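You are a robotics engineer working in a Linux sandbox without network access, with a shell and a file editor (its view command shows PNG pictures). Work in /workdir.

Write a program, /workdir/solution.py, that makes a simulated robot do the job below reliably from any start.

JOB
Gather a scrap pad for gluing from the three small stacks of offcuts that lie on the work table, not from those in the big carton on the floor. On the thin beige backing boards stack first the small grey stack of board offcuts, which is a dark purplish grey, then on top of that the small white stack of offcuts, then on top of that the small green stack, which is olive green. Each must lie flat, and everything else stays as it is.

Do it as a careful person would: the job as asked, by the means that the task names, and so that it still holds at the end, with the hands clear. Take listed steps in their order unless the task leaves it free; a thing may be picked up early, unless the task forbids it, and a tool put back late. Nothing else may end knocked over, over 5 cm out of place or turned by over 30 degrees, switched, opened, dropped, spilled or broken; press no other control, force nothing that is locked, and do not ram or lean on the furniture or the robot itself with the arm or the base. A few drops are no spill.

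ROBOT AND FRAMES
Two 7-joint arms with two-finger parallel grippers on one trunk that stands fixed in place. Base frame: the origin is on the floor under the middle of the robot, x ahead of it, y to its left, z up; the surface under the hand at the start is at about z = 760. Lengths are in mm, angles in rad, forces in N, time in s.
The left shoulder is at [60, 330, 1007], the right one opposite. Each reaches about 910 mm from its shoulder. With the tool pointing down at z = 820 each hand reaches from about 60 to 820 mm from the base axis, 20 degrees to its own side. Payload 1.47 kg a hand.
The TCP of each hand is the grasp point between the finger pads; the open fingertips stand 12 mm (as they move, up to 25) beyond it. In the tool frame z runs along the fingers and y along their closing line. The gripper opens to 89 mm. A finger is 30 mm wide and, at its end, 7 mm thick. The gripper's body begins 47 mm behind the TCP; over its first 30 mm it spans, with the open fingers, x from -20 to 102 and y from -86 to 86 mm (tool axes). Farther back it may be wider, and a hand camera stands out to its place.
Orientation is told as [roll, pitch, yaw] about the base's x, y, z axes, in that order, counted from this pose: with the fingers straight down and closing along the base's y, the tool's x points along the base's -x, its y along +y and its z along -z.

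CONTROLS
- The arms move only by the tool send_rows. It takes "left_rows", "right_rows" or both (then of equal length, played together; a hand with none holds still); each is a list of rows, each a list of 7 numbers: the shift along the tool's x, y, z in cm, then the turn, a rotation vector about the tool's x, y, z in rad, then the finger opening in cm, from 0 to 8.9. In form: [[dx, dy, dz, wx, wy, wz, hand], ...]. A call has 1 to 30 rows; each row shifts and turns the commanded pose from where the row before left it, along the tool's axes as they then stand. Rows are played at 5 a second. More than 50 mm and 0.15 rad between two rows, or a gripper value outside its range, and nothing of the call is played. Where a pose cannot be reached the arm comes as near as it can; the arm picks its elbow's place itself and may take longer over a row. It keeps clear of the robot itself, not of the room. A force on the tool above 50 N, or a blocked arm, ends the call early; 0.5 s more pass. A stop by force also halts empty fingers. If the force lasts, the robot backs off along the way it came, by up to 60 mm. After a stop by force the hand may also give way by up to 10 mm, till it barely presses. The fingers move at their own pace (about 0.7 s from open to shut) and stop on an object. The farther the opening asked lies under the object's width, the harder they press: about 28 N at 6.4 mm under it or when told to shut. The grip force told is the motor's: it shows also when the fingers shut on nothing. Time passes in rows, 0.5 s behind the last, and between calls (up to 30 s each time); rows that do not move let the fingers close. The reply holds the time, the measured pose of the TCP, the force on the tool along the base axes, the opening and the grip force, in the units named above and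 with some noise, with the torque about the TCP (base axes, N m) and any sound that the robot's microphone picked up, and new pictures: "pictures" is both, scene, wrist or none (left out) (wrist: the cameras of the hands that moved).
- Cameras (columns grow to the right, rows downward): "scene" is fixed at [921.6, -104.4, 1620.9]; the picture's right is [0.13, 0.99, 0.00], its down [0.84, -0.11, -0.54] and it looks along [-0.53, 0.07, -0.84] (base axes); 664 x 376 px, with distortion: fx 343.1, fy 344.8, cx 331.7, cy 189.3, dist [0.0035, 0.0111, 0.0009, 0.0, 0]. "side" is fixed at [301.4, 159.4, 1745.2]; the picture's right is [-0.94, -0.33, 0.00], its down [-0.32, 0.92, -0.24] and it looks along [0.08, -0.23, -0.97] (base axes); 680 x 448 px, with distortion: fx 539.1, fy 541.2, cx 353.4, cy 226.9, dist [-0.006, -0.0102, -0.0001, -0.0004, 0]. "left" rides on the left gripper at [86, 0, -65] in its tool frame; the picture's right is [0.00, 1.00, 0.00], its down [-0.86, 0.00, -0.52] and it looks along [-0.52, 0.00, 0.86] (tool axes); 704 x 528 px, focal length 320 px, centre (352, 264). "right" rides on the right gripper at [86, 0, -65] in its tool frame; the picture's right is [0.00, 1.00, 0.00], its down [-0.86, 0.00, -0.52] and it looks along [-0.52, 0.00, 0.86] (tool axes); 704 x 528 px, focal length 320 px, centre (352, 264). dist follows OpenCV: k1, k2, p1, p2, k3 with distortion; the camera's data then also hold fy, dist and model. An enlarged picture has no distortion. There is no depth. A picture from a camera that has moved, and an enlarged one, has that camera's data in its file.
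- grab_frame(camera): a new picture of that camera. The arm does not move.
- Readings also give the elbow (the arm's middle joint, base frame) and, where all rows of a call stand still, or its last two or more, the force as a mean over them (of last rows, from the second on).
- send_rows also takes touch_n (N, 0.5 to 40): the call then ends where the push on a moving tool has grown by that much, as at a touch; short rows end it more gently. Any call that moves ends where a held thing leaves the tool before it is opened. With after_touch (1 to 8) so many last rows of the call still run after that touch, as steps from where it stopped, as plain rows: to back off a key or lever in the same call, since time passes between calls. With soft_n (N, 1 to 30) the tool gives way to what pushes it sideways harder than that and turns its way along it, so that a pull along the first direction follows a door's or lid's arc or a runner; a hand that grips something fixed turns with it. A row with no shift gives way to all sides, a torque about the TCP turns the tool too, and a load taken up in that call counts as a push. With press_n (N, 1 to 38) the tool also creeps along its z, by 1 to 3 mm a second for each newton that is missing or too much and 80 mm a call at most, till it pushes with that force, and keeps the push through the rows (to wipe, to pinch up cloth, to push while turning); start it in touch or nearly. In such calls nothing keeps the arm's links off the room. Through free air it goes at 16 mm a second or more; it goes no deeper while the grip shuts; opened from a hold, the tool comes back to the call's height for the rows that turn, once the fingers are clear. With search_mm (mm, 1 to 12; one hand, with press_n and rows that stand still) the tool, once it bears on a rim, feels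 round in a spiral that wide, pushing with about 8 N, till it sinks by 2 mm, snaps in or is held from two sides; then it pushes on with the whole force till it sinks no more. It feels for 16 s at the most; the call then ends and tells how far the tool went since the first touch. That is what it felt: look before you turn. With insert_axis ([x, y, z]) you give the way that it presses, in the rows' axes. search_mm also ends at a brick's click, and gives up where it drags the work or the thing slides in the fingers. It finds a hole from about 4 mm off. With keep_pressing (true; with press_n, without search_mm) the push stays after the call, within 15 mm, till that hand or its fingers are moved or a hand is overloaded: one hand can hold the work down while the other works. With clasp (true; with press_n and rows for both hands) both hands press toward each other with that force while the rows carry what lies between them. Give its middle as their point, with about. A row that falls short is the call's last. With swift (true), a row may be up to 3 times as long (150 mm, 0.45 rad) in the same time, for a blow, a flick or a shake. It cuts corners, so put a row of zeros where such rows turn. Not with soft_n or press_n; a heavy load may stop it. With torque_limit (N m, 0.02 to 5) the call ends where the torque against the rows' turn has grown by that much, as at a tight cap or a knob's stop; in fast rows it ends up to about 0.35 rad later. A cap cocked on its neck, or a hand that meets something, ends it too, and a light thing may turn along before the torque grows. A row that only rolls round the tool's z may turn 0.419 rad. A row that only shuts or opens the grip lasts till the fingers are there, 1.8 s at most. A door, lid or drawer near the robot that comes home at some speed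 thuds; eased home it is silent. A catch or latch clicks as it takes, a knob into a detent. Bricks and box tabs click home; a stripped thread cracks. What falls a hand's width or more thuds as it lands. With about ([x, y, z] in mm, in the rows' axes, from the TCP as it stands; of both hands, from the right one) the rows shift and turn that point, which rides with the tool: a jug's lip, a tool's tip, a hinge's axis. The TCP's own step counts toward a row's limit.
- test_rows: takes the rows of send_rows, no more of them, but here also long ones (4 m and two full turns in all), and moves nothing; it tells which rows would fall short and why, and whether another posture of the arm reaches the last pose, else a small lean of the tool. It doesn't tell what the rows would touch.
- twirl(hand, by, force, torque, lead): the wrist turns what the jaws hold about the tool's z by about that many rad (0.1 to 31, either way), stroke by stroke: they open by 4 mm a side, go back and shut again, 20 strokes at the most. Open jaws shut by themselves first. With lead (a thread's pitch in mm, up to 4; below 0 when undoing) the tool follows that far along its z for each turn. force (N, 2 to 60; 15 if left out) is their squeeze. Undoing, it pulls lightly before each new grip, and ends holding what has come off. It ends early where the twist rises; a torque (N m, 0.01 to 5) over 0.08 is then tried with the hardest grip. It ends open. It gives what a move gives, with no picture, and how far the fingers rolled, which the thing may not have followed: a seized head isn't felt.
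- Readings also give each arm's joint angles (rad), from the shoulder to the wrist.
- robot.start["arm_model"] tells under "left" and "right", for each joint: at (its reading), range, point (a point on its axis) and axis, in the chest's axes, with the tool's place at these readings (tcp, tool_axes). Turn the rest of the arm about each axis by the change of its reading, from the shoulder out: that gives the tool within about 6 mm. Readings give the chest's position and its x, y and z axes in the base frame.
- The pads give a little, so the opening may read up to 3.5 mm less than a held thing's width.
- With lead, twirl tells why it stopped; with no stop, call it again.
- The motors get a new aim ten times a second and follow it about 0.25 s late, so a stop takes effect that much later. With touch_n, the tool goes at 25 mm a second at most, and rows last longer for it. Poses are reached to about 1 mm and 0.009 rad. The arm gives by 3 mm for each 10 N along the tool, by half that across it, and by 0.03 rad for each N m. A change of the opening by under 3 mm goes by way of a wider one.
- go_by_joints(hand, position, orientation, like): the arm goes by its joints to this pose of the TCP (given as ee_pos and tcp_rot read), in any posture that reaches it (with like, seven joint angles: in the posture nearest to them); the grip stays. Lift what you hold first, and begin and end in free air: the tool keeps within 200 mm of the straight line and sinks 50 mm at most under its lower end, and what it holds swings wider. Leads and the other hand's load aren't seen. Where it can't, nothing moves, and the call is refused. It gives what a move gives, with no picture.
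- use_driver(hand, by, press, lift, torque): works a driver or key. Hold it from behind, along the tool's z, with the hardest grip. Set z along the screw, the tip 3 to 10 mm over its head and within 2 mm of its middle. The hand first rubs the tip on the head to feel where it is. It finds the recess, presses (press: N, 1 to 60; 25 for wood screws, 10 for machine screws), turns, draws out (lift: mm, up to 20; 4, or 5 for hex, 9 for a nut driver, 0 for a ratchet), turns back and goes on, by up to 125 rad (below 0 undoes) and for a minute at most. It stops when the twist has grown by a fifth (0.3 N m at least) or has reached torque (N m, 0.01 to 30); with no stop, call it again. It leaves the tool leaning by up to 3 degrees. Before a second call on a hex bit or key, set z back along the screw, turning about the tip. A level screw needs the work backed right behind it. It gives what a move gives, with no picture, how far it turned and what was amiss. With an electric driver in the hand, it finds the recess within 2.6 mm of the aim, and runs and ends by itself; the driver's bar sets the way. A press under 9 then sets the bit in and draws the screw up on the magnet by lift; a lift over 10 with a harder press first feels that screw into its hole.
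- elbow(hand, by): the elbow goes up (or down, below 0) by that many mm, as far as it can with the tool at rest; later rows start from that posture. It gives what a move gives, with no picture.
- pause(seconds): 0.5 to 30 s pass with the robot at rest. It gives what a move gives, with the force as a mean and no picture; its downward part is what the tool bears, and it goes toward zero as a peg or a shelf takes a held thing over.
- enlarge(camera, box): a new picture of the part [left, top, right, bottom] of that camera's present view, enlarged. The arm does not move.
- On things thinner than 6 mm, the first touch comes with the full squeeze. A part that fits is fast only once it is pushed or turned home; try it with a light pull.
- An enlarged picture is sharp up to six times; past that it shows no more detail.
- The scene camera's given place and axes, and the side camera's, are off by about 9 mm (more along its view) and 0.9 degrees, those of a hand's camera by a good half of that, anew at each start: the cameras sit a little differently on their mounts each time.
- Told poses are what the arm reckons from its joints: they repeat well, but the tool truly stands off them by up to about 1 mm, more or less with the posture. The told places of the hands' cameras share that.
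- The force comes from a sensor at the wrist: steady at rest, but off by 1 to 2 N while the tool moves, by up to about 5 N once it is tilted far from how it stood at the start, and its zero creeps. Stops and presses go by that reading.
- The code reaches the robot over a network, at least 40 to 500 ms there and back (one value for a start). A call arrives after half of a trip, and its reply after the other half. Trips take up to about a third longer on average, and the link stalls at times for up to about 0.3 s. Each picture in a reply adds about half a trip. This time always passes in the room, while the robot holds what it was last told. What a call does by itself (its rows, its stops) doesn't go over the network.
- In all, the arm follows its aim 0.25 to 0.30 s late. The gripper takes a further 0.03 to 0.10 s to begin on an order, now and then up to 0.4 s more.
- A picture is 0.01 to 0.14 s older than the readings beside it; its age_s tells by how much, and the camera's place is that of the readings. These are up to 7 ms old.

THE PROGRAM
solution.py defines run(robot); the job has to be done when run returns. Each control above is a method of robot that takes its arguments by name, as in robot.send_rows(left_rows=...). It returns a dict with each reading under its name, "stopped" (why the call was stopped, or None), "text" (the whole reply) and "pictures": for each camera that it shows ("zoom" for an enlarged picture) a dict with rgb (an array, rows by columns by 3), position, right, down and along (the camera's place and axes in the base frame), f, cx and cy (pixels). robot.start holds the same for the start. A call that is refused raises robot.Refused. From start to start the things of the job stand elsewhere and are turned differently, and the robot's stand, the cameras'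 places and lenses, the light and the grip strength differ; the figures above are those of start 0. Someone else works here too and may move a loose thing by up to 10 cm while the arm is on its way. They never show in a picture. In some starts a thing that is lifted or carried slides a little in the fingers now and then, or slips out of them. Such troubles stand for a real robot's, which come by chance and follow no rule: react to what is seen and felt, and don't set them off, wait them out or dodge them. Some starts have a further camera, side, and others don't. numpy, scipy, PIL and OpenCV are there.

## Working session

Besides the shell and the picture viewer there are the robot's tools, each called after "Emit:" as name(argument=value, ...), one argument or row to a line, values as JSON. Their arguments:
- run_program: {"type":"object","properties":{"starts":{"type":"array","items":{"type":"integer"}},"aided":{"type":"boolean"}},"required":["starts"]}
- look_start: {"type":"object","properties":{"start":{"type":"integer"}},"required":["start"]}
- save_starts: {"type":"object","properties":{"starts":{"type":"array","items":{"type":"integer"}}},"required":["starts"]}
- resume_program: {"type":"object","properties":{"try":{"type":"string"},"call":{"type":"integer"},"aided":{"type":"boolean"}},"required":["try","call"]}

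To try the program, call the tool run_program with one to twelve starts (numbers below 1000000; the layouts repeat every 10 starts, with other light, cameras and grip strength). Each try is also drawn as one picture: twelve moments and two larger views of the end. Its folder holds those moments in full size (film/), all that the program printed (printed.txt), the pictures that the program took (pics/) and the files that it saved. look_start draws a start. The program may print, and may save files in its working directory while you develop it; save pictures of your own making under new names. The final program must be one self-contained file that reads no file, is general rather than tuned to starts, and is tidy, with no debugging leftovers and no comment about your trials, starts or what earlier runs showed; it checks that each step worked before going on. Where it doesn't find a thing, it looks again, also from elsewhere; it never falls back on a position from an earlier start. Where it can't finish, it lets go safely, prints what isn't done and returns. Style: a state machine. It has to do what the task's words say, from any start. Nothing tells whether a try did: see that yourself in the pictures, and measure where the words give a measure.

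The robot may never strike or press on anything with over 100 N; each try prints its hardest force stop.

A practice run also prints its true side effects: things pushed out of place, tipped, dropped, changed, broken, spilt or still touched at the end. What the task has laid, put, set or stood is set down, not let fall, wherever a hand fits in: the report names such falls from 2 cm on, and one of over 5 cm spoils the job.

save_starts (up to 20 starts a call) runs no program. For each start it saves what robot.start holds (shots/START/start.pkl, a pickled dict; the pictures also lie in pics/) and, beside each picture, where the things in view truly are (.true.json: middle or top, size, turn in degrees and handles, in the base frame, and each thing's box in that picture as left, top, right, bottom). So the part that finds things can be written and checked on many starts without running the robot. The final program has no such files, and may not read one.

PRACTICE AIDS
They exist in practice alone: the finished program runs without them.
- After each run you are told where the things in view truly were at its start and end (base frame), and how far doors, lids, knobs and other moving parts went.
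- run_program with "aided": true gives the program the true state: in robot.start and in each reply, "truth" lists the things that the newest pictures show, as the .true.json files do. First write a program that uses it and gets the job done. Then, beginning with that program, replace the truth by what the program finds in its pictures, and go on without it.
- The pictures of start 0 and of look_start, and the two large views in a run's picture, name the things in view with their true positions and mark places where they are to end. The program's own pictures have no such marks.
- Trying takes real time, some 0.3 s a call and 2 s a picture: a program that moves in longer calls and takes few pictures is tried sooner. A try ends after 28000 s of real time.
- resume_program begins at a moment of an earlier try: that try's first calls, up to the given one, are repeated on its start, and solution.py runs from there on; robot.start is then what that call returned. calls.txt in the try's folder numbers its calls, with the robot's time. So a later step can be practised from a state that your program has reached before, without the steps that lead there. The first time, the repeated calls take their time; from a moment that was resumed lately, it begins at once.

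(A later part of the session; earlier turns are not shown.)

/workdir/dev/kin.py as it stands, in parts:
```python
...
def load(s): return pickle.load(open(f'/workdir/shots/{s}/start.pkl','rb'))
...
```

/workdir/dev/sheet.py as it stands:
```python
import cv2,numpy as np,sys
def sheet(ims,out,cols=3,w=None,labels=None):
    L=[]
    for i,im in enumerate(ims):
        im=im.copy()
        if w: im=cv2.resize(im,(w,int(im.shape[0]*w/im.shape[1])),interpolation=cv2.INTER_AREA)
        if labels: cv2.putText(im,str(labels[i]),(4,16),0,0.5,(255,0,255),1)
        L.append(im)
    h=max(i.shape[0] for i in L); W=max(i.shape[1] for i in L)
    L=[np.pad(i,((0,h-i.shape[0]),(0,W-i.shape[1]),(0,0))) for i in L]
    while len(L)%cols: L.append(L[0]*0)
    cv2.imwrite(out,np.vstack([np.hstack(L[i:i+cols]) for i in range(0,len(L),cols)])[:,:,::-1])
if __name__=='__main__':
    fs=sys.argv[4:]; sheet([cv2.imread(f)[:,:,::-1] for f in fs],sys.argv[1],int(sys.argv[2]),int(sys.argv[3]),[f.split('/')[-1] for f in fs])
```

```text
truly, at the end (base frame, mm): grey board offcut stack middle [429.0, -246.0, 771.0], turned 139.0 degrees; backing board stack middle [733.0, -208.0, 765.0], turned 82.0 degrees; white offcut stack middle [318.0, 36.0, 773.0], turned 103.0 degrees; green offcut stack middle [499.0, -34.0, 771.0], turned -123.0 degrees; folding stick middle [578.0, -139.0, 764.0], turned -72.0 degrees; grey photocopy sheet middle [705.0, 49.0, 760.0], its own corners [[610.0, 194.0, 760.0], [589.0, -79.0, 760.0], [800.0, -96.0, 760.0], [821.0, 177.0, 764.0]], 100% lying open; pink invoice sheet 01251 middle [342.0, 346.0, 784.0], its own corners [[267.0, 506.0, 785.0], [172.0, 313.0, 765.0], [417.0, 186.0, 785.0], [515.0, 379.0, 783.0]], 100% lying open; pink invoice sheet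 01252 middle [350.0, 516.0, 784.0], its own corners [[210.0, 623.0, 780.0], [212.0, 407.0, 779.0], [490.0, 409.0, 785.0], [489.0, 625.0, 785.0]], 100% lying open; pink invoice sheet 01253 middle [390.0, 512.0, 784.0], its own corners [[249.0, 617.0, 784.0], [252.0, 402.0, 784.0], [531.0, 406.0, 784.0], [528.0, 622.0, 784.0]], 100% lying open; pink invoice sheet 01254 middle [393.0, 513.0, 784.0], its own corners [[251.0, 618.0, 784.0], [256.0, 402.0, 784.0], [535.0, 408.0, 784.0], [530.0, 624.0, 784.0]], 100% lying open; yellow invoice sheet 01256 middle [389.0, 237.0, 783.0], its own corners [[261.0, 358.0, 783.0], [240.0, 143.0, 783.0], [518.0, 116.0, 783.0], [538.0, 331.0, 783.0]], 100% lying open; pink invoice sheet 01255 middle [394.0, 514.0, 784.0], its own corners [[252.0, 619.0, 784.0], [257.0, 403.0, 784.0], [536.0, 409.0, 784.0], [531.0, 625.0, 784.0]], 100% lying open; pink invoice sheet 01256 middle [395.0, 513.0, 783.0], its own corners [[253.0, 617.0, 783.0], [258.0, 401.0, 783.0], [537.0, 409.0, 783.0], [532.0, 625.0, 783.0]], 100% lying open; yellow invoice sheet 01255 middle [388.0, 238.0, 783.0], its own corners [[259.0, 358.0, 783.0], [240.0, 143.0, 783.0], [518.0, 118.0, 783.0], [536.0, 333.0, 783.0]], 100% lying open; yellow invoice sheet 01254 middle [389.0, 239.0, 784.0], its own corners [[260.0, 359.0, 784.0], [240.0, 144.0, 784.0], [518.0, 118.0, 784.0], [538.0, 334.0, 784.0]], 100% lying open; yellow invoice sheet 01253 middle [389.0, 240.0, 784.0], its own corners [[259.0, 359.0, 784.0], [241.0, 143.0, 784.0], [519.0, 121.0, 784.0], [537.0, 336.0, 784.0]], 100% lying open
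truly, parts that move: key turns from 0 (shut) to 40 (open) degrees: 0 at the start, 0 to 0 on the way, 0 at the end; key turns from 0 (shut) to 60 (open) degrees: 0 at the start, 0 to 0 on the way, 0 at the end; key turns from 0 (shut) to 80 (open) degrees: 0 at the start, 0 to 0 on the way, 0 at the end; key turns from 0 (shut) to 100 (open) degrees: 0 at the start, 0 to 0 on the way, 0 at the end; key turns from 0 (shut) to 40 (open) degrees: 0 at the start, 0 to 0 on the way, 0 at the end; blue case lid turns from 0 (shut) to 110 (open) degrees: -0 at the start, -0 to -0 on the way, -0 at the end
left [ 0.5 -0.6  0.3] [0.073, -0.688, -0.29, 2.281, -0.182, 1.527, -2.239] [-85.0, 356.1, 1264.9] None
right [-0.3 -0.7 -0.2] [1.644, 0.204, -1.152, 1.632, 0.321, 1.689, -2.67] [102.1, -245.8, 1290.2] None
right [0.  1.  0.6] [0.703, 0.745, -0.97, 0.908, 0.642, 1.965, -2.972] [255.9, -220.0, 1202.2] None
right [-0.3 -0.3  0.1] [1.255, 0.689, -1.293, 1.295, 0.869, 1.599, -1.494] [168.9, -157.9, 1224.1] None
right [0.3 0.2 0.4] [1.0, 0.969, -1.405, 1.166, 1.117, 1.206, -0.342] [236.9, -150.9, 1165.9] None
right [-0.9 -0.6 -0.3] [1.497, 0.888, -1.583, 1.333, 0.911, 1.59, -0.07] [129.2, -108.1, 1192.0] None
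right [ 1.1 -0.3  0. ] [1.728, 1.121, -2.012, 1.777, 0.836, 1.749, 0.948] [67.2, -71.9, 1154.9] None
right [-0.7  0.6 -0.5] [2.094, 1.314, -1.868, 2.553, 1.101, 1.176, 0.246] [-36.1, -62.9, 1096.0] None
right [0.  0.3 0.3] [2.082, 1.325, -1.674, 2.599, 1.278, 1.072, 0.229] [-33.2, -57.8, 1084.0] None
right [ 0.2 -1.2 -0.2] [2.094, 1.33, -1.868, 2.552, 1.108, 1.189, 0.257] [-37.1, -62.0, 1092.1] None
right [0.6 0.4 0.1] [2.456, 0.761, -1.782, 2.344, 1.201, 1.197, -1.759] [-58.1, -167.1, 1226.9] None
right [ 0.6 -0.1  0.5] [2.34, 0.77, -1.576, 2.382, 1.34, 1.094, -1.857] [-44.1, -147.0, 1218.1] None
right [-1.   0.7  0.5] [2.445, 0.757, -1.778, 2.34, 1.204, 1.203, -1.765] [-55.1, -166.1, 1227.0] None
right [-0.1 -0.2 -0.7] [1.936, 1.3, -1.676, 1.963, 1.096, 1.257, 0.562] [9.0, -49.1, 1091.2] None
right [0.7 0.2 0.2] [1.929, 1.367, -1.566, 2.0, 1.201, 1.18, 0.564] [9.1, -43.1, 1066.1] None
right [ 0.1 -0.5 -0.3] [1.927, 1.3, -1.679, 1.957, 1.103, 1.272, 0.555] [11.0, -49.1, 1091.2] None

start 28: the program ran to its end; ended at 38 s after 28 calls; force stops 0; side effects: none; picture: runs/003_start28/film.png
truly, at the start (base frame, mm): grey board offcut stack middle [370.0, -202.0, 771.0], turned 117.0 degrees; backing board stack middle [818.0, -196.0, 765.0], turned 96.0 degrees; white offcut stack middle [372.0, 22.0, 773.0], turned -5.0 degrees; green offcut stack middle [507.0, 48.0, 771.0], turned -105.0 degrees; yellow invoice sheet 01256 middle [389.0, 237.0, 783.0], its own corners [[261.0, 358.0, 783.0], [240.0, 143.0, 783.0], [518.0, 116.0, 783.0], [538.0, 331.0, 783.0]], 100% lying open; yellow invoice sheet 01254 middle [389.0, 239.0, 784.0], its own corners [[260.0, 359.0, 784.0], [240.0, 144.0, 784.0], [518.0, 118.0, 784.0], [538.0, 334.0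, 784.0]], 100% lying open; yellow invoice sheet 01255 middle [388.0, 238.0, 783.0], its own corners [[259.0, 358.0, 783.0], [240.0, 143.0, 783.0], [518.0, 118.0, 783.0], [536.0, 333.0, 783.0]], 100% lying open; yellow invoice sheet 01253 middle [389.0, 240.0, 784.0], its own corners [[259.0, 359.0, 784.0], [241.0, 143.0, 784.0], [519.0, 121.0, 784.0], [537.0, 336.0, 784.0]], 100% lying open; yellow invoice sheet 01252 middle [390.0, 242.0, 784.0], its own corners [[258.0, 359.0, 784.0], [243.0, 144.0, 784.0], [522.0, 124.0, 784.0], [537.0, 340.0, 784.0]], 100% lying open; banded yellow invoice bundle 01257 middle [388.0, 237.0, 777.0], turned -96.0 degrees; yellow invoice sheet 01251 middle [359.0, 246.0, 784.0], its own corners [[250.0, 384.0, 784.0], [198.0, 175.0, 777.0], [468.0, 108.0, 785.0], [520.0, 317.0, 785.0]], 100% lying open; banded yellow invoice bundle 01401 middle [389.0, 238.0, 766.0], turned -96.0 degrees; black rag middle [310.0, -328.0, 772.0], its own corners [[241.0, -375.0, 763.0], [381.0, -371.0, 764.0], [374.0, -280.0, 761.0], [237.0, -289.0, 757.0]], 67% lying open; key middle [484.0, -325.0, 771.0], turned to 0.0 degrees (shut 0.0, open 40.0); paper clip middle [423.0, -340.0, 761.0], turned -150.0 degrees; key middle [489.0, -325.0, 768.0], turned to 0.0 degrees (shut 0.0, open 60.0)
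truly, at the end (base frame, mm): grey board offcut stack middle [370.0, -202.0, 771.0], turned 117.0 degrees; backing board stack middle [818.0, -196.0, 765.0], turned 96.0 degrees; white offcut stack middle [372.0, 22.0, 773.0], turned -5.0 degrees; green offcut stack middle [507.0, 48.0, 771.0], turned -105.0 degrees; grey photocopy sheet middle [705.0, 49.0, 760.0], its own corners [[610.0, 194.0, 760.0], [589.0, -79.0, 760.0], [800.0, -96.0, 760.0], [821.0, 177.0, 764.0]], 100% lying open; folding stick middle [578.0, -139.0, 764.0], turned -72.0 degrees; yellow invoice sheet 01256 middle [389.0, 237.0, 783.0], its own corners [[261.0, 358.0, 783.0], [240.0, 143.0, 783.0], [518.0, 116.0, 783.0], [538.0, 331.0, 783.0]], 100% lying open; yellow invoice sheet 01255 middle [388.0, 238.0, 783.0], its own corners [[259.0, 358.0, 783.0], [240.0, 143.0, 783.0], [518.0, 118.0, 783.0], [536.0, 333.0, 783.0]], 100% lying open; yellow invoice sheet 01254 middle [389.0, 239.0, 784.0], its own corners [[260.0, 359.0, 784.0], [240.0, 144.0, 784.0], [518.0, 118.0, 784.0], [538.0, 334.0, 784.0]], 100% lying open; yellow invoice sheet 01253 middle [389.0, 240.0, 784.0], its own corners [[259.0, 359.0, 784.0], [241.0, 143.0, 784.0], [519.0, 121.0, 784.0], [537.0, 336.0, 784.0]], 100% lying open; yellow invoice sheet 01252 middle [390.0, 242.0, 784.0], its own corners [[258.0, 359.0, 784.0], [243.0, 144.0, 784.0], [522.0, 124.0, 784.0], [537.0, 340.0, 784.0]], 100% lying open; banded yellow invoice bundle 01257 middle [388.0, 237.0, 777.0], turned -96.0 degrees; banded yellow invoice bundle 01401 middle [389.0, 238.0, 766.0], turned -96.0 degrees; yellow invoice sheet 01251 middle [359.0, 246.0, 784.0], its own corners [[250.0, 384.0, 784.0], [198.0, 175.0, 777.0], [468.0, 108.0, 785.0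], [520.0, 317.0, 785.0]], 100% lying open; pink invoice sheet 01251 middle [342.0, 346.0, 784.0], its own corners [[267.0, 506.0, 785.0], [172.0, 313.0, 765.0], [417.0, 186.0, 785.0], [515.0, 379.0, 783.0]], 100% lying open; pink invoice sheet 01252 middle [350.0, 516.0, 784.0], its own corners [[210.0, 623.0, 780.0], [212.0, 407.0, 779.0], [490.0, 409.0, 785.0], [489.0, 625.0, 785.0]], 100% lying open
truly, parts that move: key turns from 0 (shut) to 40 (open) degrees: 0 at the start, 0 to 0 on the way, 0 at the end; key turns from 0 (shut) to 60 (open) degrees: 0 at the start, 0 to 0 on the way, 0 at the end; key turns from 0 (shut) to 40 (open) degrees: 0 at the start, 0 to 0 on the way, 0 at the end; blue case lid turns from 0 (shut) to 110 (open) degrees: -0 at the start, -0 to -0 on the way, -0 at the end; key turns from 0 (shut) to 80 (open) degrees: 0 at the start, 0 to 0 on the way, 0 at the end; key turns from 0 (shut) to 100 (open) degrees: 0 at the start, 0 to 0 on the way, 0 at the end
left [ 0.6 -0.4  1. ] [0.049, -0.684, -0.274, 2.285, -0.171, 1.524, -2.255] [-85.1, 351.1, 1265.9] None
right [-0.2 -0.4  0.2] [1.555, 0.178, -1.044, 1.632, 0.297, 1.686, -2.651] [107.0, -253.1, 1291.0] None
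right [ 0.1  0.5 -0.7] [0.712, 0.733, -0.965, 0.922, 0.632, 1.953, -2.969] [254.0, -220.0, 1205.1] None
right [-0.4 -0.3 -0.3] [1.236, 0.66, -1.244, 1.293, 0.833, 1.583, -1.477] [170.0, -163.9, 1228.1] None
right [ 0.6  0.2 -0.4] [1.002, 0.963, -1.4, 1.169, 1.11, 1.201, -0.339] [235.9, -151.0, 1167.0] None
right [0.2 0.5 0.6] [1.499, 0.866, -1.56, 1.339, 0.883, 1.574, -0.063] [128.0, -111.0, 1196.2] None
right [ 0.3 -0.1  0.4] [1.738, 1.11, -2.007, 1.782, 0.826, 1.731, 0.953] [64.9, -73.1, 1157.0] None
right [-0.1 -0.4 -1.1] [2.244, 1.48, -1.906, 2.524, 1.0, 1.442, 0.792] [-81.9, -72.1, 1051.0] None
right [0.1 0.6 0.5] [2.272, 1.515, -1.716, 2.583, 1.162, 1.353, 0.803] [-89.1, -73.0, 1031.0] None
right [ 0.2  0.  -0.4] [2.246, 1.473, -1.902, 2.524, 0.995, 1.436, 0.794] [-82.0, -73.0, 1052.9] None
right [ 0.9 -0.8  1. ] [2.459, 0.962, -1.66, 2.276, 0.901, 0.927, 0.391] [-92.1, -140.0, 1178.1] None
right [-0.9  0.3 -0.7] [2.389, 0.972, -1.484, 2.316, 1.012, 0.784, 0.365] [-82.8, -125.0, 1167.9] None
right [0.9 0.7 0.7] [2.463, 0.965, -1.663, 2.281, 0.902, 0.927, 0.398] [-92.9, -139.9, 1178.0] None
right [-0.4 -0.3  0. ] [1.888, 1.014, -1.433, 1.824, 0.881, 1.007, 0.497] [29.9, -74.0, 1155.8] None
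right [ 0.3 -0.5 -0.5] [1.859, 1.073, -1.325, 1.862, 0.967, 0.902, 0.478] [34.0, -63.0, 1136.1] None
right [ 0.2  0.1 -0.6] [1.888, 1.012, -1.431, 1.822, 0.874, 1.012, 0.51] [31.2, -74.2, 1156.2] None

start 29: the program ran to its end; ended at 56 s after 29 calls; force stops 0; side effects: none; picture: runs/003_start29/film.png
truly, at the start (base frame, mm): grey board offcut stack middle [363.0, -151.0, 771.0], turned -147.0 degrees; backing board stack middle [771.0, -185.0, 765.0], turned -175.0 degrees; white offcut stack middle [353.0, -2.0, 773.0], turned -98.0 degrees; green offcut stack middle [495.0, -115.0, 771.0], turned 176.0 degrees; yellow invoice sheet 01256 middle [439.0, 237.0, 783.0], its own corners [[310.0, 358.0, 783.0], [290.0, 143.0, 783.0], [568.0, 116.0, 783.0], [588.0, 331.0, 783.0]], 100% lying open; yellow invoice sheet 01255 middle [438.0, 238.0, 783.0], its own corners [[308.0, 358.0, 783.0], [290.0, 143.0, 783.0], [568.0, 118.0, 783.0], [586.0, 333.0, 783.0]], 100% lying open; yellow invoice sheet 01254 middle [439.0, 239.0, 784.0], its own corners [[310.0, 359.0, 784.0], [290.0, 144.0, 784.0], [568.0, 119.0, 784.0], [588.0, 334.0, 784.0]], 100% lying open; yellow invoice sheet 01253 middle [439.0, 240.0, 784.0], its own corners [[309.0, 359.0, 784.0], [291.0, 144.0, 784.0], [569.0, 121.0, 784.0], [587.0, 336.0, 784.0]], 100% lying open; yellow invoice sheet 01252 middle [440.0, 242.0, 784.0], its own corners [[308.0, 359.0, 784.0], [293.0, 144.0, 784.0], [572.0, 125.0, 784.0], [587.0, 340.0, 784.0]], 100% lying open; banded yellow invoice bundle 01257 middle [438.0, 237.0, 777.0], turned -95.0 degrees; yellow invoice sheet 01251 middle [409.0, 246.0, 784.0], its own corners [[300.0, 384.0, 784.0], [248.0, 175.0, 777.0], [518.0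, 108.0, 785.0], [570.0, 317.0, 785.0]], 100% lying open; banded yellow invoice bundle 01401 middle [439.0, 238.0, 766.0], turned -96.0 degrees; white tape roll middle [621.0, -409.0, 821.0], turned -90.0 degrees; red bottle cap middle [470.0, -438.0, 767.0], turned -90.0 degrees; white paper slip middle [466.0, -396.0, 760.0], its own corners [[438.0, -365.0, 760.0], [425.0, -399.0, 760.0], [494.0, -427.0, 760.0], [508.0, -393.0, 760.0]], 100% lying open; key bunch middle [519.0, -394.0, 768.0], turned -108.0 degrees
truly, at the end (base frame, mm): grey board offcut stack middle [369.0, -180.0, 771.0], turned -148.0 degrees; backing board stack middle [771.0, -185.0, 765.0], turned -175.0 degrees; white offcut stack middle [353.0, -2.0, 773.0], turned -98.0 degrees; green offcut stack middle [495.0, -115.0, 771.0], turned 176.0 degrees; folding stick middle [629.0, -139.0, 764.0], turned -71.0 degrees; key middle [534.0, -325.0, 771.0], turned to 0.0 degrees (shut 0.0, open 40.0); key middle [539.0, -325.0, 768.0], turned to 0.0 degrees (shut 0.0, open 60.0); key middle [545.0, -327.0, 765.0], turned to 0.0 degrees (shut 0.0, open 80.0); key middle [549.0, -331.0, 762.0], turned to 0.0 degrees (shut 0.0, open 100.0); paper clip middle [474.0, -340.0, 761.0], turned -150.0 degrees; black rag middle [360.0, -327.0, 772.0], its own corners [[291.0, -375.0, 763.0], [431.0, -370.0, 764.0], [424.0, -280.0, 761.0], [287.0, -289.0, 757.0]], 67% lying open; key bunch middle [519.0, -394.0, 768.0], turned -108.0 degrees; pink invoice sheet 01251 middle [392.0, 346.0, 784.0], its own corners [[317.0, 506.0, 785.0], [222.0, 313.0, 765.0], [467.0, 186.0, 785.0], [565.0, 379.0, 783.0]], 100% lying open; white paper slip middle [466.0, -396.0, 760.0], its own corners [[438.0, -365.0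, 760.0], [425.0, -399.0, 760.0], [494.0, -427.0, 760.0], [508.0, -393.0, 760.0]], 100% lying open; pink invoice sheet 01252 middle [400.0, 516.0, 784.0], its own corners [[260.0, 623.0, 780.0], [262.0, 407.0, 779.0], [540.0, 409.0, 785.0], [539.0, 625.0, 785.0]], 100% lying open; pink invoice sheet 01253 middle [440.0, 512.0, 784.0], its own corners [[299.0, 618.0, 784.0], [302.0, 402.0, 784.0], [581.0, 406.0, 784.0], [578.0, 622.0, 784.0]], 100% lying open
truly, parts that move: key turns from 0 (shut) to 40 (open) degrees: 0 at the start, 0 to 0 on the way, 0 at the end; key turns from 0 (shut) to 60 (open) degrees: 0 at the start, 0 to 0 on the way, 0 at the end; key turns from 0 (shut) to 80 (open) degrees: 0 at the start, 0 to 0 on the way, 0 at the end; key turns from 0 (shut) to 40 (open) degrees: 0 at the start, 0 to 0 on the way, 0 at the end; blue case lid turns from 0 (shut) to 110 (open) degrees: -0 at the start, -0 to -0 on the way, -0 at the end; key turns from 0 (shut) to 100 (open) degrees: 0 at the start, 0 to 0 on the way, 0 at the end
left [ 0.4 -0.2  0.6] [0.237, -0.726, -0.393, 2.279, -0.255, 1.548, -2.152] [-88.9, 387.1, 1258.0] None
right [ 0.2 -0.1  0.2] [0.353, 0.093, 0.276, 1.648, 0.148, 1.642, -2.524] [128.2, -290.1, 1294.0] None
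right [0.1 1.2 0. ] [0.164, 0.585, 0.136, 0.942, 0.035, 1.841, -2.679] [260.9, -290.0, 1222.9] None
right [-0.2 -0.4  0.6] [0.422, 0.354, 0.04, 1.351, 0.176, 1.344, -1.141] [196.9, -266.1, 1264.2] None
right [ 0.4 -0.8 -0.5] [0.478, 0.548, -0.269, 1.227, 0.105, 0.899, 0.061] [239.8, -251.8, 1231.0] None
right [-0.1  0.4 -0.9] [0.754, 0.323, -0.188, 1.4, 0.009, 1.295, 0.401] [170.0, -239.9, 1269.0] None
right [-0.2  0.1  0. ] [0.789, -0.054, -0.271, 1.838, -0.225, 1.401, 1.785] [94.1, -315.0, 1301.8] None
right [-0.2 -0.6  0.5] [1.066, -0.627, -0.623, 2.84, -0.635, 0.552, 0.401] [19.9, -465.0, 1269.0] None
right [ 0.   0.8 -0.5] [1.047, -0.384, -0.684, 2.896, -0.693, 0.262, 0.428] [53.0, -408.9, 1294.0] None
right [ 0.5 -0.3 -0.3] [1.075, -0.634, -0.63, 2.838, -0.639, 0.562, 0.403] [21.0, -467.1, 1267.9] None
right [-0.2 -0.1 -0.5] [1.911, -0.391, -1.154, 2.529, -0.274, 0.513, -0.475] [135.8, -400.9, 1286.0] None
right [0.3 0.2 0.5] [2.295, -0.264, -1.555, 2.58, -0.112, 0.309, -0.625] [149.1, -352.0, 1290.2] None
right [-0.4  0.5  0.6] [1.904, -0.382, -1.148, 2.527, -0.25, 0.511, -0.494] [133.9, -398.9, 1287.0] None
right [ 0.5  0.  -1. ] [2.046, -0.503, -1.627, 2.251, -0.295, 0.719, -0.918] [172.0, -434.0, 1262.2] None
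right [-0.1 -1.   0.1] [2.239, -0.559, -1.871, 2.297, -0.386, 0.562, -0.908] [204.0, -430.9, 1246.9] None
right [0.  0.4 0.2] [2.046, -0.513, -1.63, 2.255, -0.3, 0.712, -0.92] [173.0, -436.1, 1261.0] None
```

```bash
cd /workdir; cp solution.py dev/collect_survey.py
python3 - <<'E'
import pickle
for s in (22,29):
    st,log=pickle.load(open(f'/workdir/runs/003_start{s}/log.pkl','rb'))
    for tag,p,r,t in log[5:]:
        print(s,tag,r['time'],r['right_ee_pos'][2],[(o['name'][:5],o['centre'][:2]) for o in t if 'offcut' in o['name']])
E
cat runs/003_start29/calls.txt | tr '\n' ';'
```

```text
22 survey 22.1 1059.9 [('grey ', [446.0, -62.0]), ('white', [341.0, 108.0]), ('green', [490.0, 146.0])]
22 grey  24.9 900.1 [('grey ', [446.0, -62.0]), ('white', [341.0, 108.0]), ('green', [490.0, 146.0])]
22 grey  26.9 840.0 [('grey ', [446.0, -62.0]), ('white', [341.0, 108.0]), ('green', [490.0, 146.0])]
22 white 31.5 900.2 [('grey ', [446.0, -62.0]), ('white', [341.0, 108.0]), ('green', [490.0, 146.0])]
22 white 33.6 840.3 [('grey ', [446.0, -62.0]), ('white', [341.0, 108.0]), ('green', [490.0, 146.0])]
22 green 37.7 900.4 [('grey ', [446.0, -62.0]), ('white', [341.0, 108.0]), ('green', [490.0, 146.0])]
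22 green 39.7 839.4 [('grey ', [446.0, -62.0]), ('white', [341.0, 108.0]), ('green', [508.0, 73.0])]
29 survey 32.8 1060.0 [('grey ', [363.0, -151.0]), ('white', [353.0, -2.0]), ('green', [495.0, -115.0])]
29 grey  37.5 899.5 [('grey ', [363.0, -151.0]), ('white', [353.0, -2.0]), ('green', [495.0, -115.0])]
29 grey  39.7 840.5 [('grey ', [369.0, -180.0]), ('white', [353.0, -2.0]), ('green', [495.0, -115.0])]
29 white 44.7 900.5 [('grey ', [369.0, -180.0]), ('white', [353.0, -2.0]), ('green', [495.0, -115.0])]
29 white 46.9 839.5 [('grey ', [369.0, -180.0]), ('white', [353.0, -2.0]), ('green', [495.0, -115.0])]
29 green 51.5 901.0 [('grey ', [369.0, -180.0]), ('white', [353.0, -2.0]), ('green', [495.0, -115.0])]
29 green 53.7 839.9 [('grey ', [369.0, -180.0]), ('white', [353.0, -2.0]), ('green', [495.0, -115.0])]
1 2.8 s send_rows;2 9.7 s send_rows;3 14.4 s send_rows;4 14.8 s grab_frame;5 17.5 s send_rows;6 17.8 s grab_frame;7 21.5 s send_rows;8 21.9 s grab_frame;9 25.7 s send_rows;10 26.1 s grab_frame;11 28.8 s send_rows;12 29.1 s grab_frame;13 32.8 s send_rows;14 33.2 s grab_frame;15 37.5 s send_rows;16 37.8 s grab_frame;17 39.7 s send_rows;18 40.1 s grab_frame;19 42.0 s send_rows;20 44.7 s send_rows;21 45.0 s grab_frame;22 46.9 s send_rows;23 47.3 s grab_frame;24 49.2 s send_rows;25 51.5 s send_rows;26 51.8 s grab_frame;27 53.7 s send_rows;28 54.0 s grab_frame;29 55.9 s send_rows;
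```

```bash
cd /workdir; cat > dev/vis.py <<'E'
import numpy as np, cv2, itertools
from scipy.spatial.transform import Rotation
from scipy.optimize import least_squares
from scipy import ndimage

TABLE_Z = 760.0
OPEN = 89.0
FINGERS_DOWN = np.diag([-1.0, 1.0, -1.0])
AREA = (160.0, -520.0, 1060.0, 380.0)

def frame(rotation, position):
    pose = np.eye(4); pose[:3, :3], pose[:3, 3] = rotation, position
    return pose
def nudge(vector):
    return frame(Rotation.from_rotvec(vector[3:]).as_matrix(), vector[:3])
def apply(pose, points):
    return np.asarray(points, float) @ pose[:3, :3].T + pose[:3, 3]
def tip_reach(opening):
    return np.sqrt(55.0**2 - (35.5 - (OPEN - opening) / 2) ** 2) - 30.0
def tool_pose(r, side):
    return frame(Rotation.from_euler('xyz', r[side + '_tcp_rot']).as_matrix() @ FINGERS_DOWN, r[side + '_ee_pos'])

class View:
    def __init__(self, picture, tool, opening):
        axes = np.column_stack([picture[k] for k in ('right', 'down', 'along')])
        self.told = frame(Rotation.from_matrix(axes).as_matrix(), picture['position'])
        self.K = np.array([[picture['f'], 0, picture['cx'] - 0.5], [0, picture['f'], picture['cy'] - 0.5], [0, 0, 1]])
        self.rgb = np.asarray(picture['rgb'], np.uint8)
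        self.tool, self.opening = tool, opening
        self.correct(np.eye(4), margin=25)
    def correct(self, mount, margin=6):
        self.pose = self.told @ mount
        self.eye = self.pose[:3, 3]
        self.P = self.K @ np.linalg.inv(self.pose)[:3]
        hand = np.zeros(self.rgb.shape[:2], np.uint8)
        half, tip = self.opening / 2, tip_reach(self.opening)
        for s in (-1, 1):
            for outline in ([(15, half, tip), (15, half + 8, tip), (16, half, -47), (16, half + 22, -47)],
                            [(20, half, tip - 55), (20, half + 35, tip - 55), (20, 0, -47), (20, 86, -47)]):
                corners = [(k * x, s * y, z) for x, y, z in outline for k in (-1, 1)]
                cv2.fillConvexPoly(hand, cv2.convexHull(self.project(apply(self.tool, corners)).astype(np.int32)), 1)
        self.clear = cv2.dilate(hand, np.ones((2 * margin + 1,) * 2, np.uint8)) == 0
        self.clear[:2] = self.clear[-2:] = self.clear[:, :2] = self.clear[:, -2:] = False
    def project(self, points):
        image = points @ self.P[:, :3].T + self.P[:, 3]
        return image[..., :2] / np.maximum(image[..., 2:], 1.0)
    def homography(self, z, cell, area):
        return self.P @ np.array([[0, cell, area[0]], [cell, 0, area[1]], [0, 0, z], [0, 0, 1]])
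    def from_above(self, z, cell, area=AREA, image=None):
        H = self.homography(z, cell, area)
        size = int((area[3] - area[1]) / cell), int((area[2] - area[0]) / cell)
        flags = cv2.INTER_LINEAR | cv2.WARP_INVERSE_MAP
        seen = cv2.warpPerspective(self.clear.astype(np.uint8), H, size, flags=cv2.INTER_NEAREST | cv2.WARP_INVERSE_MAP) > 0
        cols, rows = np.arange(size[0]), np.arange(size[1])[:, None]
        seen &= H[2, 0] * cols + H[2, 1] * rows + H[2, 2] > 0
        return cv2.warpPerspective(self.rgb if image is None else image, H, size, flags=flags, borderMode=cv2.BORDER_REPLICATE), seen

def calibrate(views, cell=1.0, use_table=True):
    sift = cv2.SIFT_create(3000, contrastThreshold=0.015)
    features = []
    for view in views:
        image, seen = view.from_above(TABLE_Z, cell)
        keys, descriptors = sift.detectAndCompute(cv2.cvtColor(image, cv2.COLOR_RGB2GRAY), cv2.erode(seen.astype(np.uint8), np.ones((15, 15))))
        spots = np.array([k.pt for k in keys]) - 0.25
        pixels = np.c_[spots, np.ones(len(spots))] @ view.homography(TABLE_Z, cell, AREA).T
        rays = pixels @ np.linalg.inv(view.K).T
        features.append((spots * cell, rays / np.linalg.norm(rays, axis=1, keepdims=True), descriptors))
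    which, rays = [], []
    for i, j in itertools.combinations(range(len(views)), 2):
        (spots_i, rays_i, di), (spots_j, rays_j, dj) = features[i], features[j]
        for best, second in cv2.BFMatcher().knnMatch(di, dj, k=2):
            a, b = best.queryIdx, best.trainIdx
            if best.distance < 0.75 * second.distance and np.linalg.norm(spots_i[a] - spots_j[b]) < 60:
                which.append((i, j)); rays.append((rays_i[a], rays_j[b]))
    told, rays = np.array([v.told for v in views])[np.array(which)], np.array(rays)
    def cross_rays(x):
        poses = told @ nudge(x)
        d = np.einsum('nkij,nkj->nki', poses[..., :3, :3], rays); o = poses[..., :3, 3]
        normal = np.cross(d[:, 0], d[:, 1]); sine = np.linalg.norm(normal, axis=1)
        base = o[:, 1] - o[:, 0]
        along = np.sum(np.cross(base, d[:, 1]) * normal, 1) / sine**2
        return np.sum(base * normal, 1) / sine, o[:, 0, 2] + along * d[:, 0, 2] - TABLE_Z, sine
    prior = np.array([5, 5, 5, 0.01, 0.01, 0.01])
    x = np.zeros(6)
    for scale, table in ((4.0, 0), (1.0, 0), (0.6, use_table)):
        def residuals(x):
            gap, height, sine = cross_rays(x)
            return np.r_[gap, table * height * sine, x / prior]
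        x = least_squares(residuals, x, loss='cauchy', f_scale=scale, x_scale=prior).x
    gap, height, sine = cross_rays(x)
    return x, gap, height, sine
E
cat > dev/data.py <<'E'
import pickle, numpy as np
from vis import *
NAMES={'board':'backing board stack','grey':'grey board offcut stack','white':'white offcut stack','green':'green offcut stack'}
def true_pose(t,n):
    for o in t:
        if o['name']==NAMES[n]:
            ya=np.radians(o['yaw']+(90 if o['size'][1]>o['size'][0] else 0)); return np.array(o['centre']),ya
def load(s):
    st,log=pickle.load(open(f'/workdir/runs/003_start{s}/log.pkl','rb'))
    views=[View(p,tool_pose(r,'right'),r['right_gripper_width']) for tag,p,r,t in log]
    return st,log,views
E
cd dev; cat > t1.py <<'E'
from data import *
import time
np.set_printoptions(precision=2,suppress=True,linewidth=170)
M={}
for s in range(20,30):
    st,log,V=load(s); t=time.time()
    x0,g,h,si=calibrate(V[:6],use_table=False); ok=abs(g)<1
    hh=h[ok&(abs(h)<6)&(si>.3)]
    x,g,h,si=calibrate(V[:6]); M[s]=x
    xa=calibrate([V[i] for i in (0,2,4)])[0]; xb=calibrate([V[i] for i in (1,3,5)])[0]
    f=lambda x:np.r_[x[:3],np.degrees(x[3:])]
    print(s,len(g),ok.sum(),'med gap %.2f'%np.median(abs(g)),'table %.1f n%d'%(np.median(hh),len(hh)),f(x),'d0',f(x0-x)[:3],'split',f(xa-xb),'%.1fs'%(time.time()-t))
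pickle.dump(M,open('mounts.pkl','wb'))
from sheet import sheet
ims=[]
for s in (20,21,27):
    st,log,V=load(s); v=V[2]; v.correct(nudge(M[s]),margin=1); im=v.rgb.copy()
    c,_=cv2.findContours((~v.clear).astype(np.uint8),cv2.RETR_LIST,cv2.CHAIN_APPROX_NONE); cv2.drawContours(im,c,-1,(255,0,0),1); ims.append(cv2.convertScaleAbs(im[260:],alpha=1.5))
sheet(ims,'a.png',1)
E
python3 t1.py
```

```text
20 1803 1474 med gap 0.36 table -0.6 n1010 [ 2.5  -3.03 -8.59 -0.89  0.02  0.03] d0 [-0.05 -0.19  0.32] split [-0.    0.49 -0.58  0.06 -0.04 -0.03] 3.6s
21 1479 1195 med gap 0.35 table -0.9 n704 [-1.58  2.29  1.3   0.15 -0.29 -0.18] d0 [-0.08 -0.4   0.75] split [-0.83 -0.58  1.67 -0.    0.11 -0.16] 3.7s
22 1525 1258 med gap 0.28 table -0.4 n791 [-0.54  0.55 -9.05 -0.16  0.2  -0.07] d0 [-0.09 -0.04  0.28] split [-0.47 -0.11  0.4   0.03  0.04 -0.  ] 2.9s
23 1622 1327 med gap 0.37 table 1.3 n882 [-0.14  3.61  2.61 -0.09 -0.28 -0.29] d0 [ 0.13  0.2  -0.88] split [-0.24 -0.26 -0.05 -0.03  0.01 -0.21] 3.6s
24 1865 1607 med gap 0.31 table 2.0 n1093 [ 0.87  4.26  5.69 -0.73  0.54  0.01] d0 [ 0.14  0.29 -1.25] split [-0.43 -0.72 -0.64 -0.    0.08 -0.29] 3.7s
25 2055 1751 med gap 0.34 table 1.6 n1192 [-0.69  2.31  1.15 -0.3   0.28  0.45] d0 [ 0.09  0.32 -1.08] split [-0.98 -0.57 -0.22 -0.03  0.08 -0.3 ] 3.8s
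26 1797 1517 med gap 0.27 table 0.1 n1033 [ 1.46  0.79 -2.78 -0.22  0.24 -0.09] d0 [-0.02 -0.08 -0.09] split [-0.24 -0.31  0.35 -0.02  0.04 -0.06] 3.5s
27 1946 1647 med gap 0.36 table -2.4 n1115 [ -3.36   6.17 -10.81   0.13  -0.6    0.07] d0 [-0.43 -1.24  1.58] split [-0.46 -0.04  1.67  0.04  0.05  0.08] 3.5s
28 1854 1537 med gap 0.33 table 2.6 n1042 [ 5.5   5.49  8.25 -0.3   0.06 -0.59] d0 [ 0.2   0.48 -1.84] split [ 0.1   0.1   0.05  0.04 -0.02 -0.16] 3.4s
29 1995 1750 med gap 0.23 table 0.0 n1217 [ 0.38  0.29 -2.64 -0.81  0.18  0.15] d0 [ 0.05 -0.2   0.02] split [-0.41 -0.14 -0.45  0.02  0.06 -0.13] 3.6s
```

View /workdir/dev/a.png

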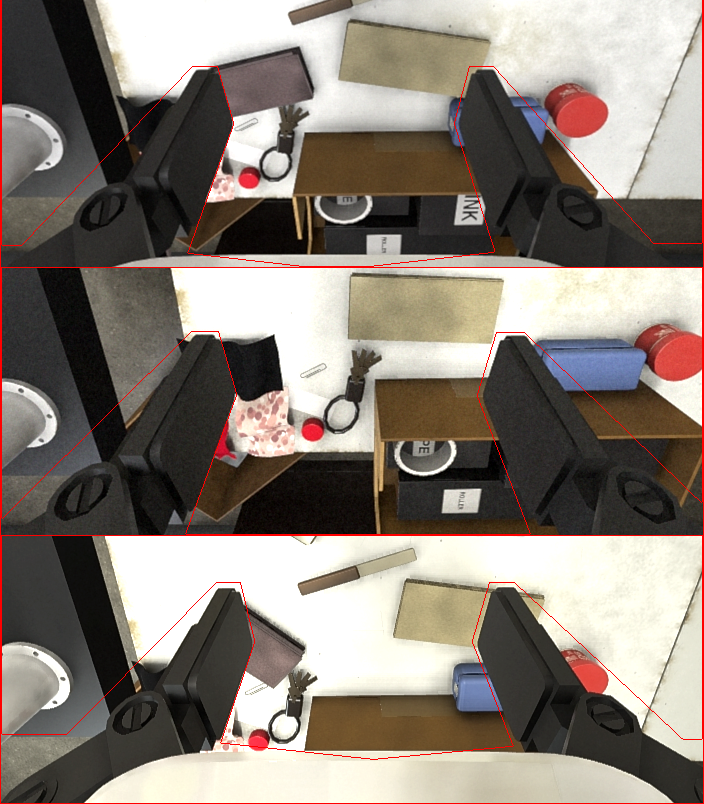

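```bash
cd /workdir/dev; python3 - <<'E'
s=open('vis.py').read()
s=s.replace("""[(20, half, tip - 55), (20, half + 35, tip - 55), (20, 0, -47), (20, 86, -47)]):""","""[(18, half, tip - 55), (18, half + 35, tip - 55), (18, 0, -47), (18, 86, -47)],
                            [(24, 0, -44), (24, 60, -44), (36, 0, -66), (36, 60, -66)]):""")
s=s.replace("""        self.tool, self.opening = tool, opening
""","""        self.tool, self.opening = tool, opening
        pixels = self.rgb[::4, ::4].reshape(-1, 3).astype(np.float32)
        plain = pixels[np.ptp(pixels, axis=1) < 0.2 * pixels.max(1)]
        level = plain.mean(1)
        self.white = np.median(plain[level > 0.75 * np.percentile(level, 97)], axis=0)
        self.colour = self.rgb / self.white
        self.log = np.log(self.colour + 0.15)
""")
s+='''

SIZES = {'board': (190.0, 88.0, 10.0), 'grey': (130.0, 70.0, 22.0), 'white': (110.0, 70.0, 26.0), 'green': (100.0, 80.0, 22.0)}
def turn(angle):
    return Rotation.from_rotvec([0, 0, angle]).as_matrix()
def flat(x, y, z, yaw):
    return frame(turn(yaw), (x, y, z))

class Box:
    def __init__(self, name, pose):
        self.name, self.pose, self.half = name, pose, np.array(SIZES[name]) / 2
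    @property
    def centre(self): return self.pose[:3, 3]
    @property
    def yaw(self): return np.arctan2(self.pose[1, 0], self.pose[0, 0])
    @property
    def tilt(self): return np.arccos(min(1.0, self.pose[2, 2]))
    def hides(self, eye, points, margin=2.0):
        inverse = np.linalg.inv(self.pose)
        start = apply(inverse, eye); way = apply(inverse, points) - start + 1e-9
        bounds = (np.array([-1, 1])[:, None, None] * (self.half + (margin, margin, -0.5)) - start) / way
        enter, leave = bounds.min(0).max(-1), bounds.max(0).min(-1)
        return (enter < leave) & (enter < 1)

def sample(image, pixels):
    return cv2.remap(image, pixels[..., 0].astype(np.float32), pixels[..., 1].astype(np.float32), cv2.INTER_LINEAR)

def seen_points(view, points, others):
    pixels = view.project(points)
    seen = sample(view.clear.astype(np.uint8), pixels[None])[0] > 0
    for other in others:
        seen &= ~other.hides(view.eye, points)
    return pixels, seen

def top_colours(box, views, others=()):
    grid = np.mgrid[-0.8:0.8:14j, -0.75:0.75:9j, 1:1:1j].reshape(3, -1).T
    points = apply(box.pose, grid * box.half)
    found = []
    for view in views:
        pixels, seen = seen_points(view, points, others)
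        if seen.sum() >= 25:
            found.append(sample(view.colour, pixels[None])[0][seen])
    return found

OFFSETS = np.arange(-14, 14.01, 0.4)
def edge_profiles(box, view, others):
    """For short pieces of the box's visible edges: side, motion Jacobian, edge strength across, gap to the twin edge."""
    eye = apply(np.linalg.inv(box.pose), view.eye)
    pieces = []
    for side, (axis, sign) in enumerate(itertools.product((0, 1), (-1, 1))):
        along, outward = np.eye(3)[1 - axis], sign * np.eye(3)[axis]
        reach = box.half[1 - axis] - 5
        count = int(round(reach / 11))
        middle = outward * box.half[axis] + (0, 0, box.half[2])
        sight = eye - middle
        flank = sign * sight[axis] / np.hypot(sight[axis], sight[2]) * 2 * box.half[2]
        for drop in (0, 2 * box.half[2]) if flank > 0 else (0,):
            if drop == 0 and 0 < flank < 5: continue
            local = middle - (0, 0, drop) + np.linspace(-reach, reach, 8 * count)[:, None] * along
            pixels, seen = seen_points(view, apply(box.pose, local), others)
            normal = np.cross(along, eye - local[0]); normal *= np.sign(normal @ outward) / np.linalg.norm(normal)
            for piece, ok in zip(local.reshape(count, 8, 3), seen.reshape(count, 8)):
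                if ok.all():
                    pieces.append((side, piece, normal, flank if drop == 0 and flank > 0 else 0))
    if not pieces:
        return None
    sides, local, normals, inner = (np.array(a) for a in zip(*pieces))
    points = local[:, :, None] + OFFSETS[:, None] * normals[:, None, None]
    pixels = view.project(apply(box.pose, points)).reshape(-1, len(OFFSETS), 2)
    profile = sample(view.log, pixels).reshape(len(sides), 8, -1, 3).mean(1)
    clear = sample(view.clear.astype(np.uint8), pixels).reshape(len(sides), 8, -1).all(1)
    slope = ndimage.gaussian_filter1d(profile, 1.5, axis=1, order=1, mode='nearest') - ndimage.gaussian_filter1d(profile, 6, axis=1, order=1, mode='nearest')
    step = np.linalg.norm(slope, axis=2) * clear
    peaks = step * (step >= ndimage.maximum_filter1d(step, 3, axis=1))
    middles = local.mean(1)
    distance = np.linalg.norm(middles - eye, axis=1)
    return sides, np.c_[normals, np.cross(middles, normals)], peaks, inner, distance

FLAT = (30, 30, 0.01, 1e-4, 1e-4, 0.3)
LOOSE = (30, 30, 10, 0.2, 0.2, 0.3)
def fit(box, views, others=(), freedom=FLAT, widths=(6, 4, 3, 2, 1.5, 1.5), dbg=False):
    box = Box(box.name, box.pose.copy()); moved = np.zeros(6); stiffness = 1 / np.square(freedom)
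    for width in widths:
        found = [p for p in (edge_profiles(box, v, others) for v in views) if p]
        if not found:
            return box, np.zeros(4), np.zeros(4)
        sides, jacobian, peaks, inner, distance = (np.concatenate(a) for a in zip(*found))
        strength = peaks / (peaks + 0.08) * (peaks > 0.008)
        trust = np.where(inner > 0, np.clip(inner / (3 * width) - 0.5, 0, 0.5), 1) * 200 / np.maximum(distance, 150)
        step = np.zeros(6)
        for _ in range(4):
            pull = strength**2 * np.exp(-0.5 * ((OFFSETS - (jacobian @ step)[:, None]) / width) ** 2)
            total = pull.sum(1); target = pull @ OFFSETS / (total + 1e-9)
            weight = trust * total / (total + 0.01)
            step = np.linalg.solve(jacobian.T * weight @ jacobian + np.diag(stiffness), jacobian.T @ (weight * target) - stiffness * moved)
        moved += step; box.pose = box.pose @ nudge(step)
    near = np.abs(OFFSETS - (jacobian @ step)[:, None]) < 3
    best = (peaks * near).max(1)
    count = np.bincount(sides, minlength=4)
    support = np.bincount(sides, np.clip(best / 0.03, 0, 1), 4) / np.maximum(count, 1)
    return box, support, count
'''
open('vis.py','w').write(s)
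s=open('data.py').read()
s+='''
M=pickle.load(open('/workdir/dev/mounts.pkl','rb'))
def loadc(s):
    st,log,V=load(s)
    for v in V: v.correct(nudge(M[s]))
    return log,V
def tbox(t,n):
    r=true_pose(t,n)
    return None if r is None else Box(n,flat(*r[0],r[1]))
def err(b,t):
    d=np.linalg.inv(t.pose)@b.pose
    return np.array([*d[:3,3],np.degrees((np.arctan2(d[1,0],d[0,0])+np.pi/2)%np.pi-np.pi/2),np.degrees(b.tilt)])
def draw(v,boxes):
    im=v.rgb.copy()
    for b in boxes:
        for z in (1,-1):
            c=apply(b.pose,np.array([[1,1,z],[1,-1,z],[-1,-1,z],[-1,1,z]])*b.half)
            cv2.polylines(im,[np.clip(v.project(c)*16,-1e5,1e5).astype(np.int32)],True,(255,0,0) if z>0 else (0,120,255),1,cv2.LINE_AA,4)
    return im
'''
open('data.py','w').write(s)
E
cat > t2.py <<'E'
from data import *
import time
np.set_printoptions(precision=2,suppress=True,linewidth=170)
rng=np.random.default_rng(0)
C={n:[] for n in NAMES}; E={}
t0=time.time()
for s in range(20,30):
    log,V=loadc(s); T={}
    for l in log[:6]:
        for n in NAMES: T[n]=T.get(n) or tbox(l[3],n)
    for n in NAMES:
        oth=[T[m] for m in NAMES if m!=n]
        for c in top_colours(T[n],V[:6]): C[n].append(c[np.argsort(c.mean(1))][:len(c)//2].mean(0))
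        for k,vs,tb in [('survey',V[:6],T[n])]+[('%s'%('hi' if i%2==0 else 'lo'),[V[i]],tbox(log[i][3],n)) for i in range(6,12) if log[i][0].strip()==n]:
            for fr,nm in ((FLAT,'flat'),(LOOSE,'loose')):
                b0=Box(n,tb.pose@nudge([*rng.uniform(-4,4,2),0,0,0,rng.uniform(-.05,.05)]))
                b,sup,cnt=fit(b0,vs,oth,fr); E.setdefault((n,k,nm),[]).append(np.r_[err(b,tb),sup[cnt>0].min(),sup[cnt>0].mean()])
print(time.time()-t0)
for k,e in E.items(): e=np.array(e); print(k,'mean',e[:,:5].mean(0),'max',abs(e[:,:5]).max(0),'sup min',e[:,5:].min(0))
for n,c in C.items():
    c=np.array(c); f=np.c_[c.mean(1),c[:,0]-c[:,1],c[:,1]-c[:,2]]; print(n,len(c)); print(np.percentile(f,[0,10,50,90,100],axis=0).T)
E
python3 t2.py
```

```text
6.389561891555786
('board', 'survey', 'flat') mean [-0.06  0.6   0.    0.08  0.  ] max [0.94 2.46 0.   0.42 0.  ] sup min [0.62 0.87]
('board', 'survey', 'loose') mean [0.05 0.53 0.24 0.02 0.63] max [0.94 2.04 1.14 0.42 1.57] sup min [0.61 0.87]
('grey', 'survey', 'flat') mean [-0.9   0.47  0.   -0.01  0.  ] max [2.11 2.73 0.   0.75 0.  ] sup min [0.88 0.97]
('grey', 'survey', 'loose') mean [-1.17  0.68  2.59  0.04  4.92] max [ 3.28  1.69  4.35  1.22 11.01] sup min [0.89 0.97]
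('grey', 'hi', 'flat') mean [-0.16  0.58  0.   -0.12  0.  ] max [1.35 2.17 0.   0.8  0.  ] sup min [0.92 0.97]
('grey', 'hi', 'loose') mean [-2.02 -0.2  13.05  0.81  7.34] max [ 4.72  1.65 17.65  2.25 12.36] sup min [0.92 0.97]
('grey', 'lo', 'flat') mean [-0.08  0.36  0.   -0.24  0.  ] max [1.28 1.5  0.   0.96 0.  ] sup min [0.89 0.96]
('grey', 'lo', 'loose') mean [-1.49 -0.78  9.87  0.8   5.46] max [ 4.67  2.85 12.27  1.84  8.02] sup min [0.84 0.96]
('white', 'survey', 'flat') mean [ 0.56 -0.52  0.    0.41  0.  ] max [2.25 1.71 0.   1.14 0.  ] sup min [0.59 0.83]
('white', 'survey', 'loose') mean [ 0.46 -0.34  1.38  0.92  4.72] max [1.63 1.8  6.63 4.05 8.81] sup min [0.58 0.83]
('white', 'hi', 'flat') mean [ 0.07 -0.37  0.    0.09  0.  ] max [1.25 1.14 0.   0.65 0.  ] sup min [0.42 0.85]
('white', 'hi', 'loose') mean [ 0.1  -0.91  4.51  0.12  4.38] max [ 2.42  2.81 17.62  0.64 11.72] sup min [0.48 0.85]
('white', 'lo', 'flat') mean [ 0.23 -0.31  0.    0.14  0.  ] max [1.17 1.06 0.   0.95 0.  ] sup min [0.64 0.91]
('white', 'lo', 'loose') mean [-0.12 -0.57  3.68  0.45  3.39] max [ 3.29  2.81 15.85  3.24 10.69] sup min [0.67 0.92]
('green', 'survey', 'flat') mean [ 0.91  0.2   0.   -0.13  0.  ] max [1.68 1.5  0.   0.72 0.  ] sup min [0.93 0.96]
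('green', 'survey', 'loose') mean [ 1.04  0.06  1.6  -0.18  2.09] max [2.19 1.25 2.89 0.72 3.64] sup min [0.93 0.96]
('green', 'hi', 'flat') mean [ 0.59 -0.12  0.   -0.26  0.  ] max [1.74 1.04 0.   0.96 0.  ] sup min [1. 1.]
('green', 'hi', 'loose') mean [ 0.68  0.13  7.09 -0.26  1.44] max [ 3.76  0.96 10.15  0.72  2.8 ] sup min [1. 1.]
('green', 'lo', 'flat') mean [ 1.22  0.22  0.   -0.29  0.  ] max [2.73 1.03 0.   0.96 0.  ] sup min [1. 1.]
('green', 'lo', 'loose') mean [ 0.77  0.44  5.04 -0.19  1.88] max [4.08 1.29 6.9  0.79 3.7 ] sup min [1. 1.]
board 58
[[0.51 0.53 0.62 0.67 0.69]
 [0.02 0.03 0.04 0.04 0.05]
 [0.1  0.11 0.13 0.14 0.16]]
grey 49
[[ 0.28  0.36  0.41  0.53  0.6 ]
 [ 0.03  0.04  0.05  0.06  0.07]
 [-0.01 -0.01 -0.   -0.    0.  ]]
white 40
[[ 0.76  0.84  0.89  0.95  1.08]
 [-0.    0.01  0.02  0.02  0.03]
 [-0.01 -0.01  0.    0.01  0.02]]
green 51
[[0.3  0.33 0.39 0.65 0.79]
 [0.01 0.01 0.02 0.02 0.03]
 [0.05 0.1  0.15 0.18 0.19]]
```

```bash
cd /workdir/dev; cat > t3.py <<'E'
from data import *
from sheet import sheet
ims=[]
for n,lst in (('grey',[(20,7),(24,7),(27,9),(25,11)]),('white',[(20,9),(24,9),(21,7),(26,11)]),('green',[(20,11),(24,11),(27,7),(25,9)])):
    for s,i in lst:
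        log,V=loadc(s); v=V[i]; b=tbox(log[i][3],n)
        if b is None: continue
        c=v.project(b.centre); c=np.clip(c,(150,150),(554,378)).astype(int)
        im=cv2.resize(cv2.convertScaleAbs(v.rgb,alpha=1.3)[c[1]-150:c[1]+150,c[0]-150:c[0]+150],None,fx=1.5,fy=1.5,interpolation=cv2.INTER_CUBIC)
        for z in (1,-1):
            for p in (v.project(apply(b.pose,np.array([[1,1,z],[1,-1,z],[-1,-1,z],[-1,1,z]])*b.half))-(c-150)+.5)*1.5-.5:
                cv2.circle(im,tuple(np.round(p).astype(int)),2,(255,0,0) if z>0 else (0,120,255),-1)
        ims.append(im)
sheet(ims,'a.png',4)
E
python3 t3.py
```

```text
(no output)
```

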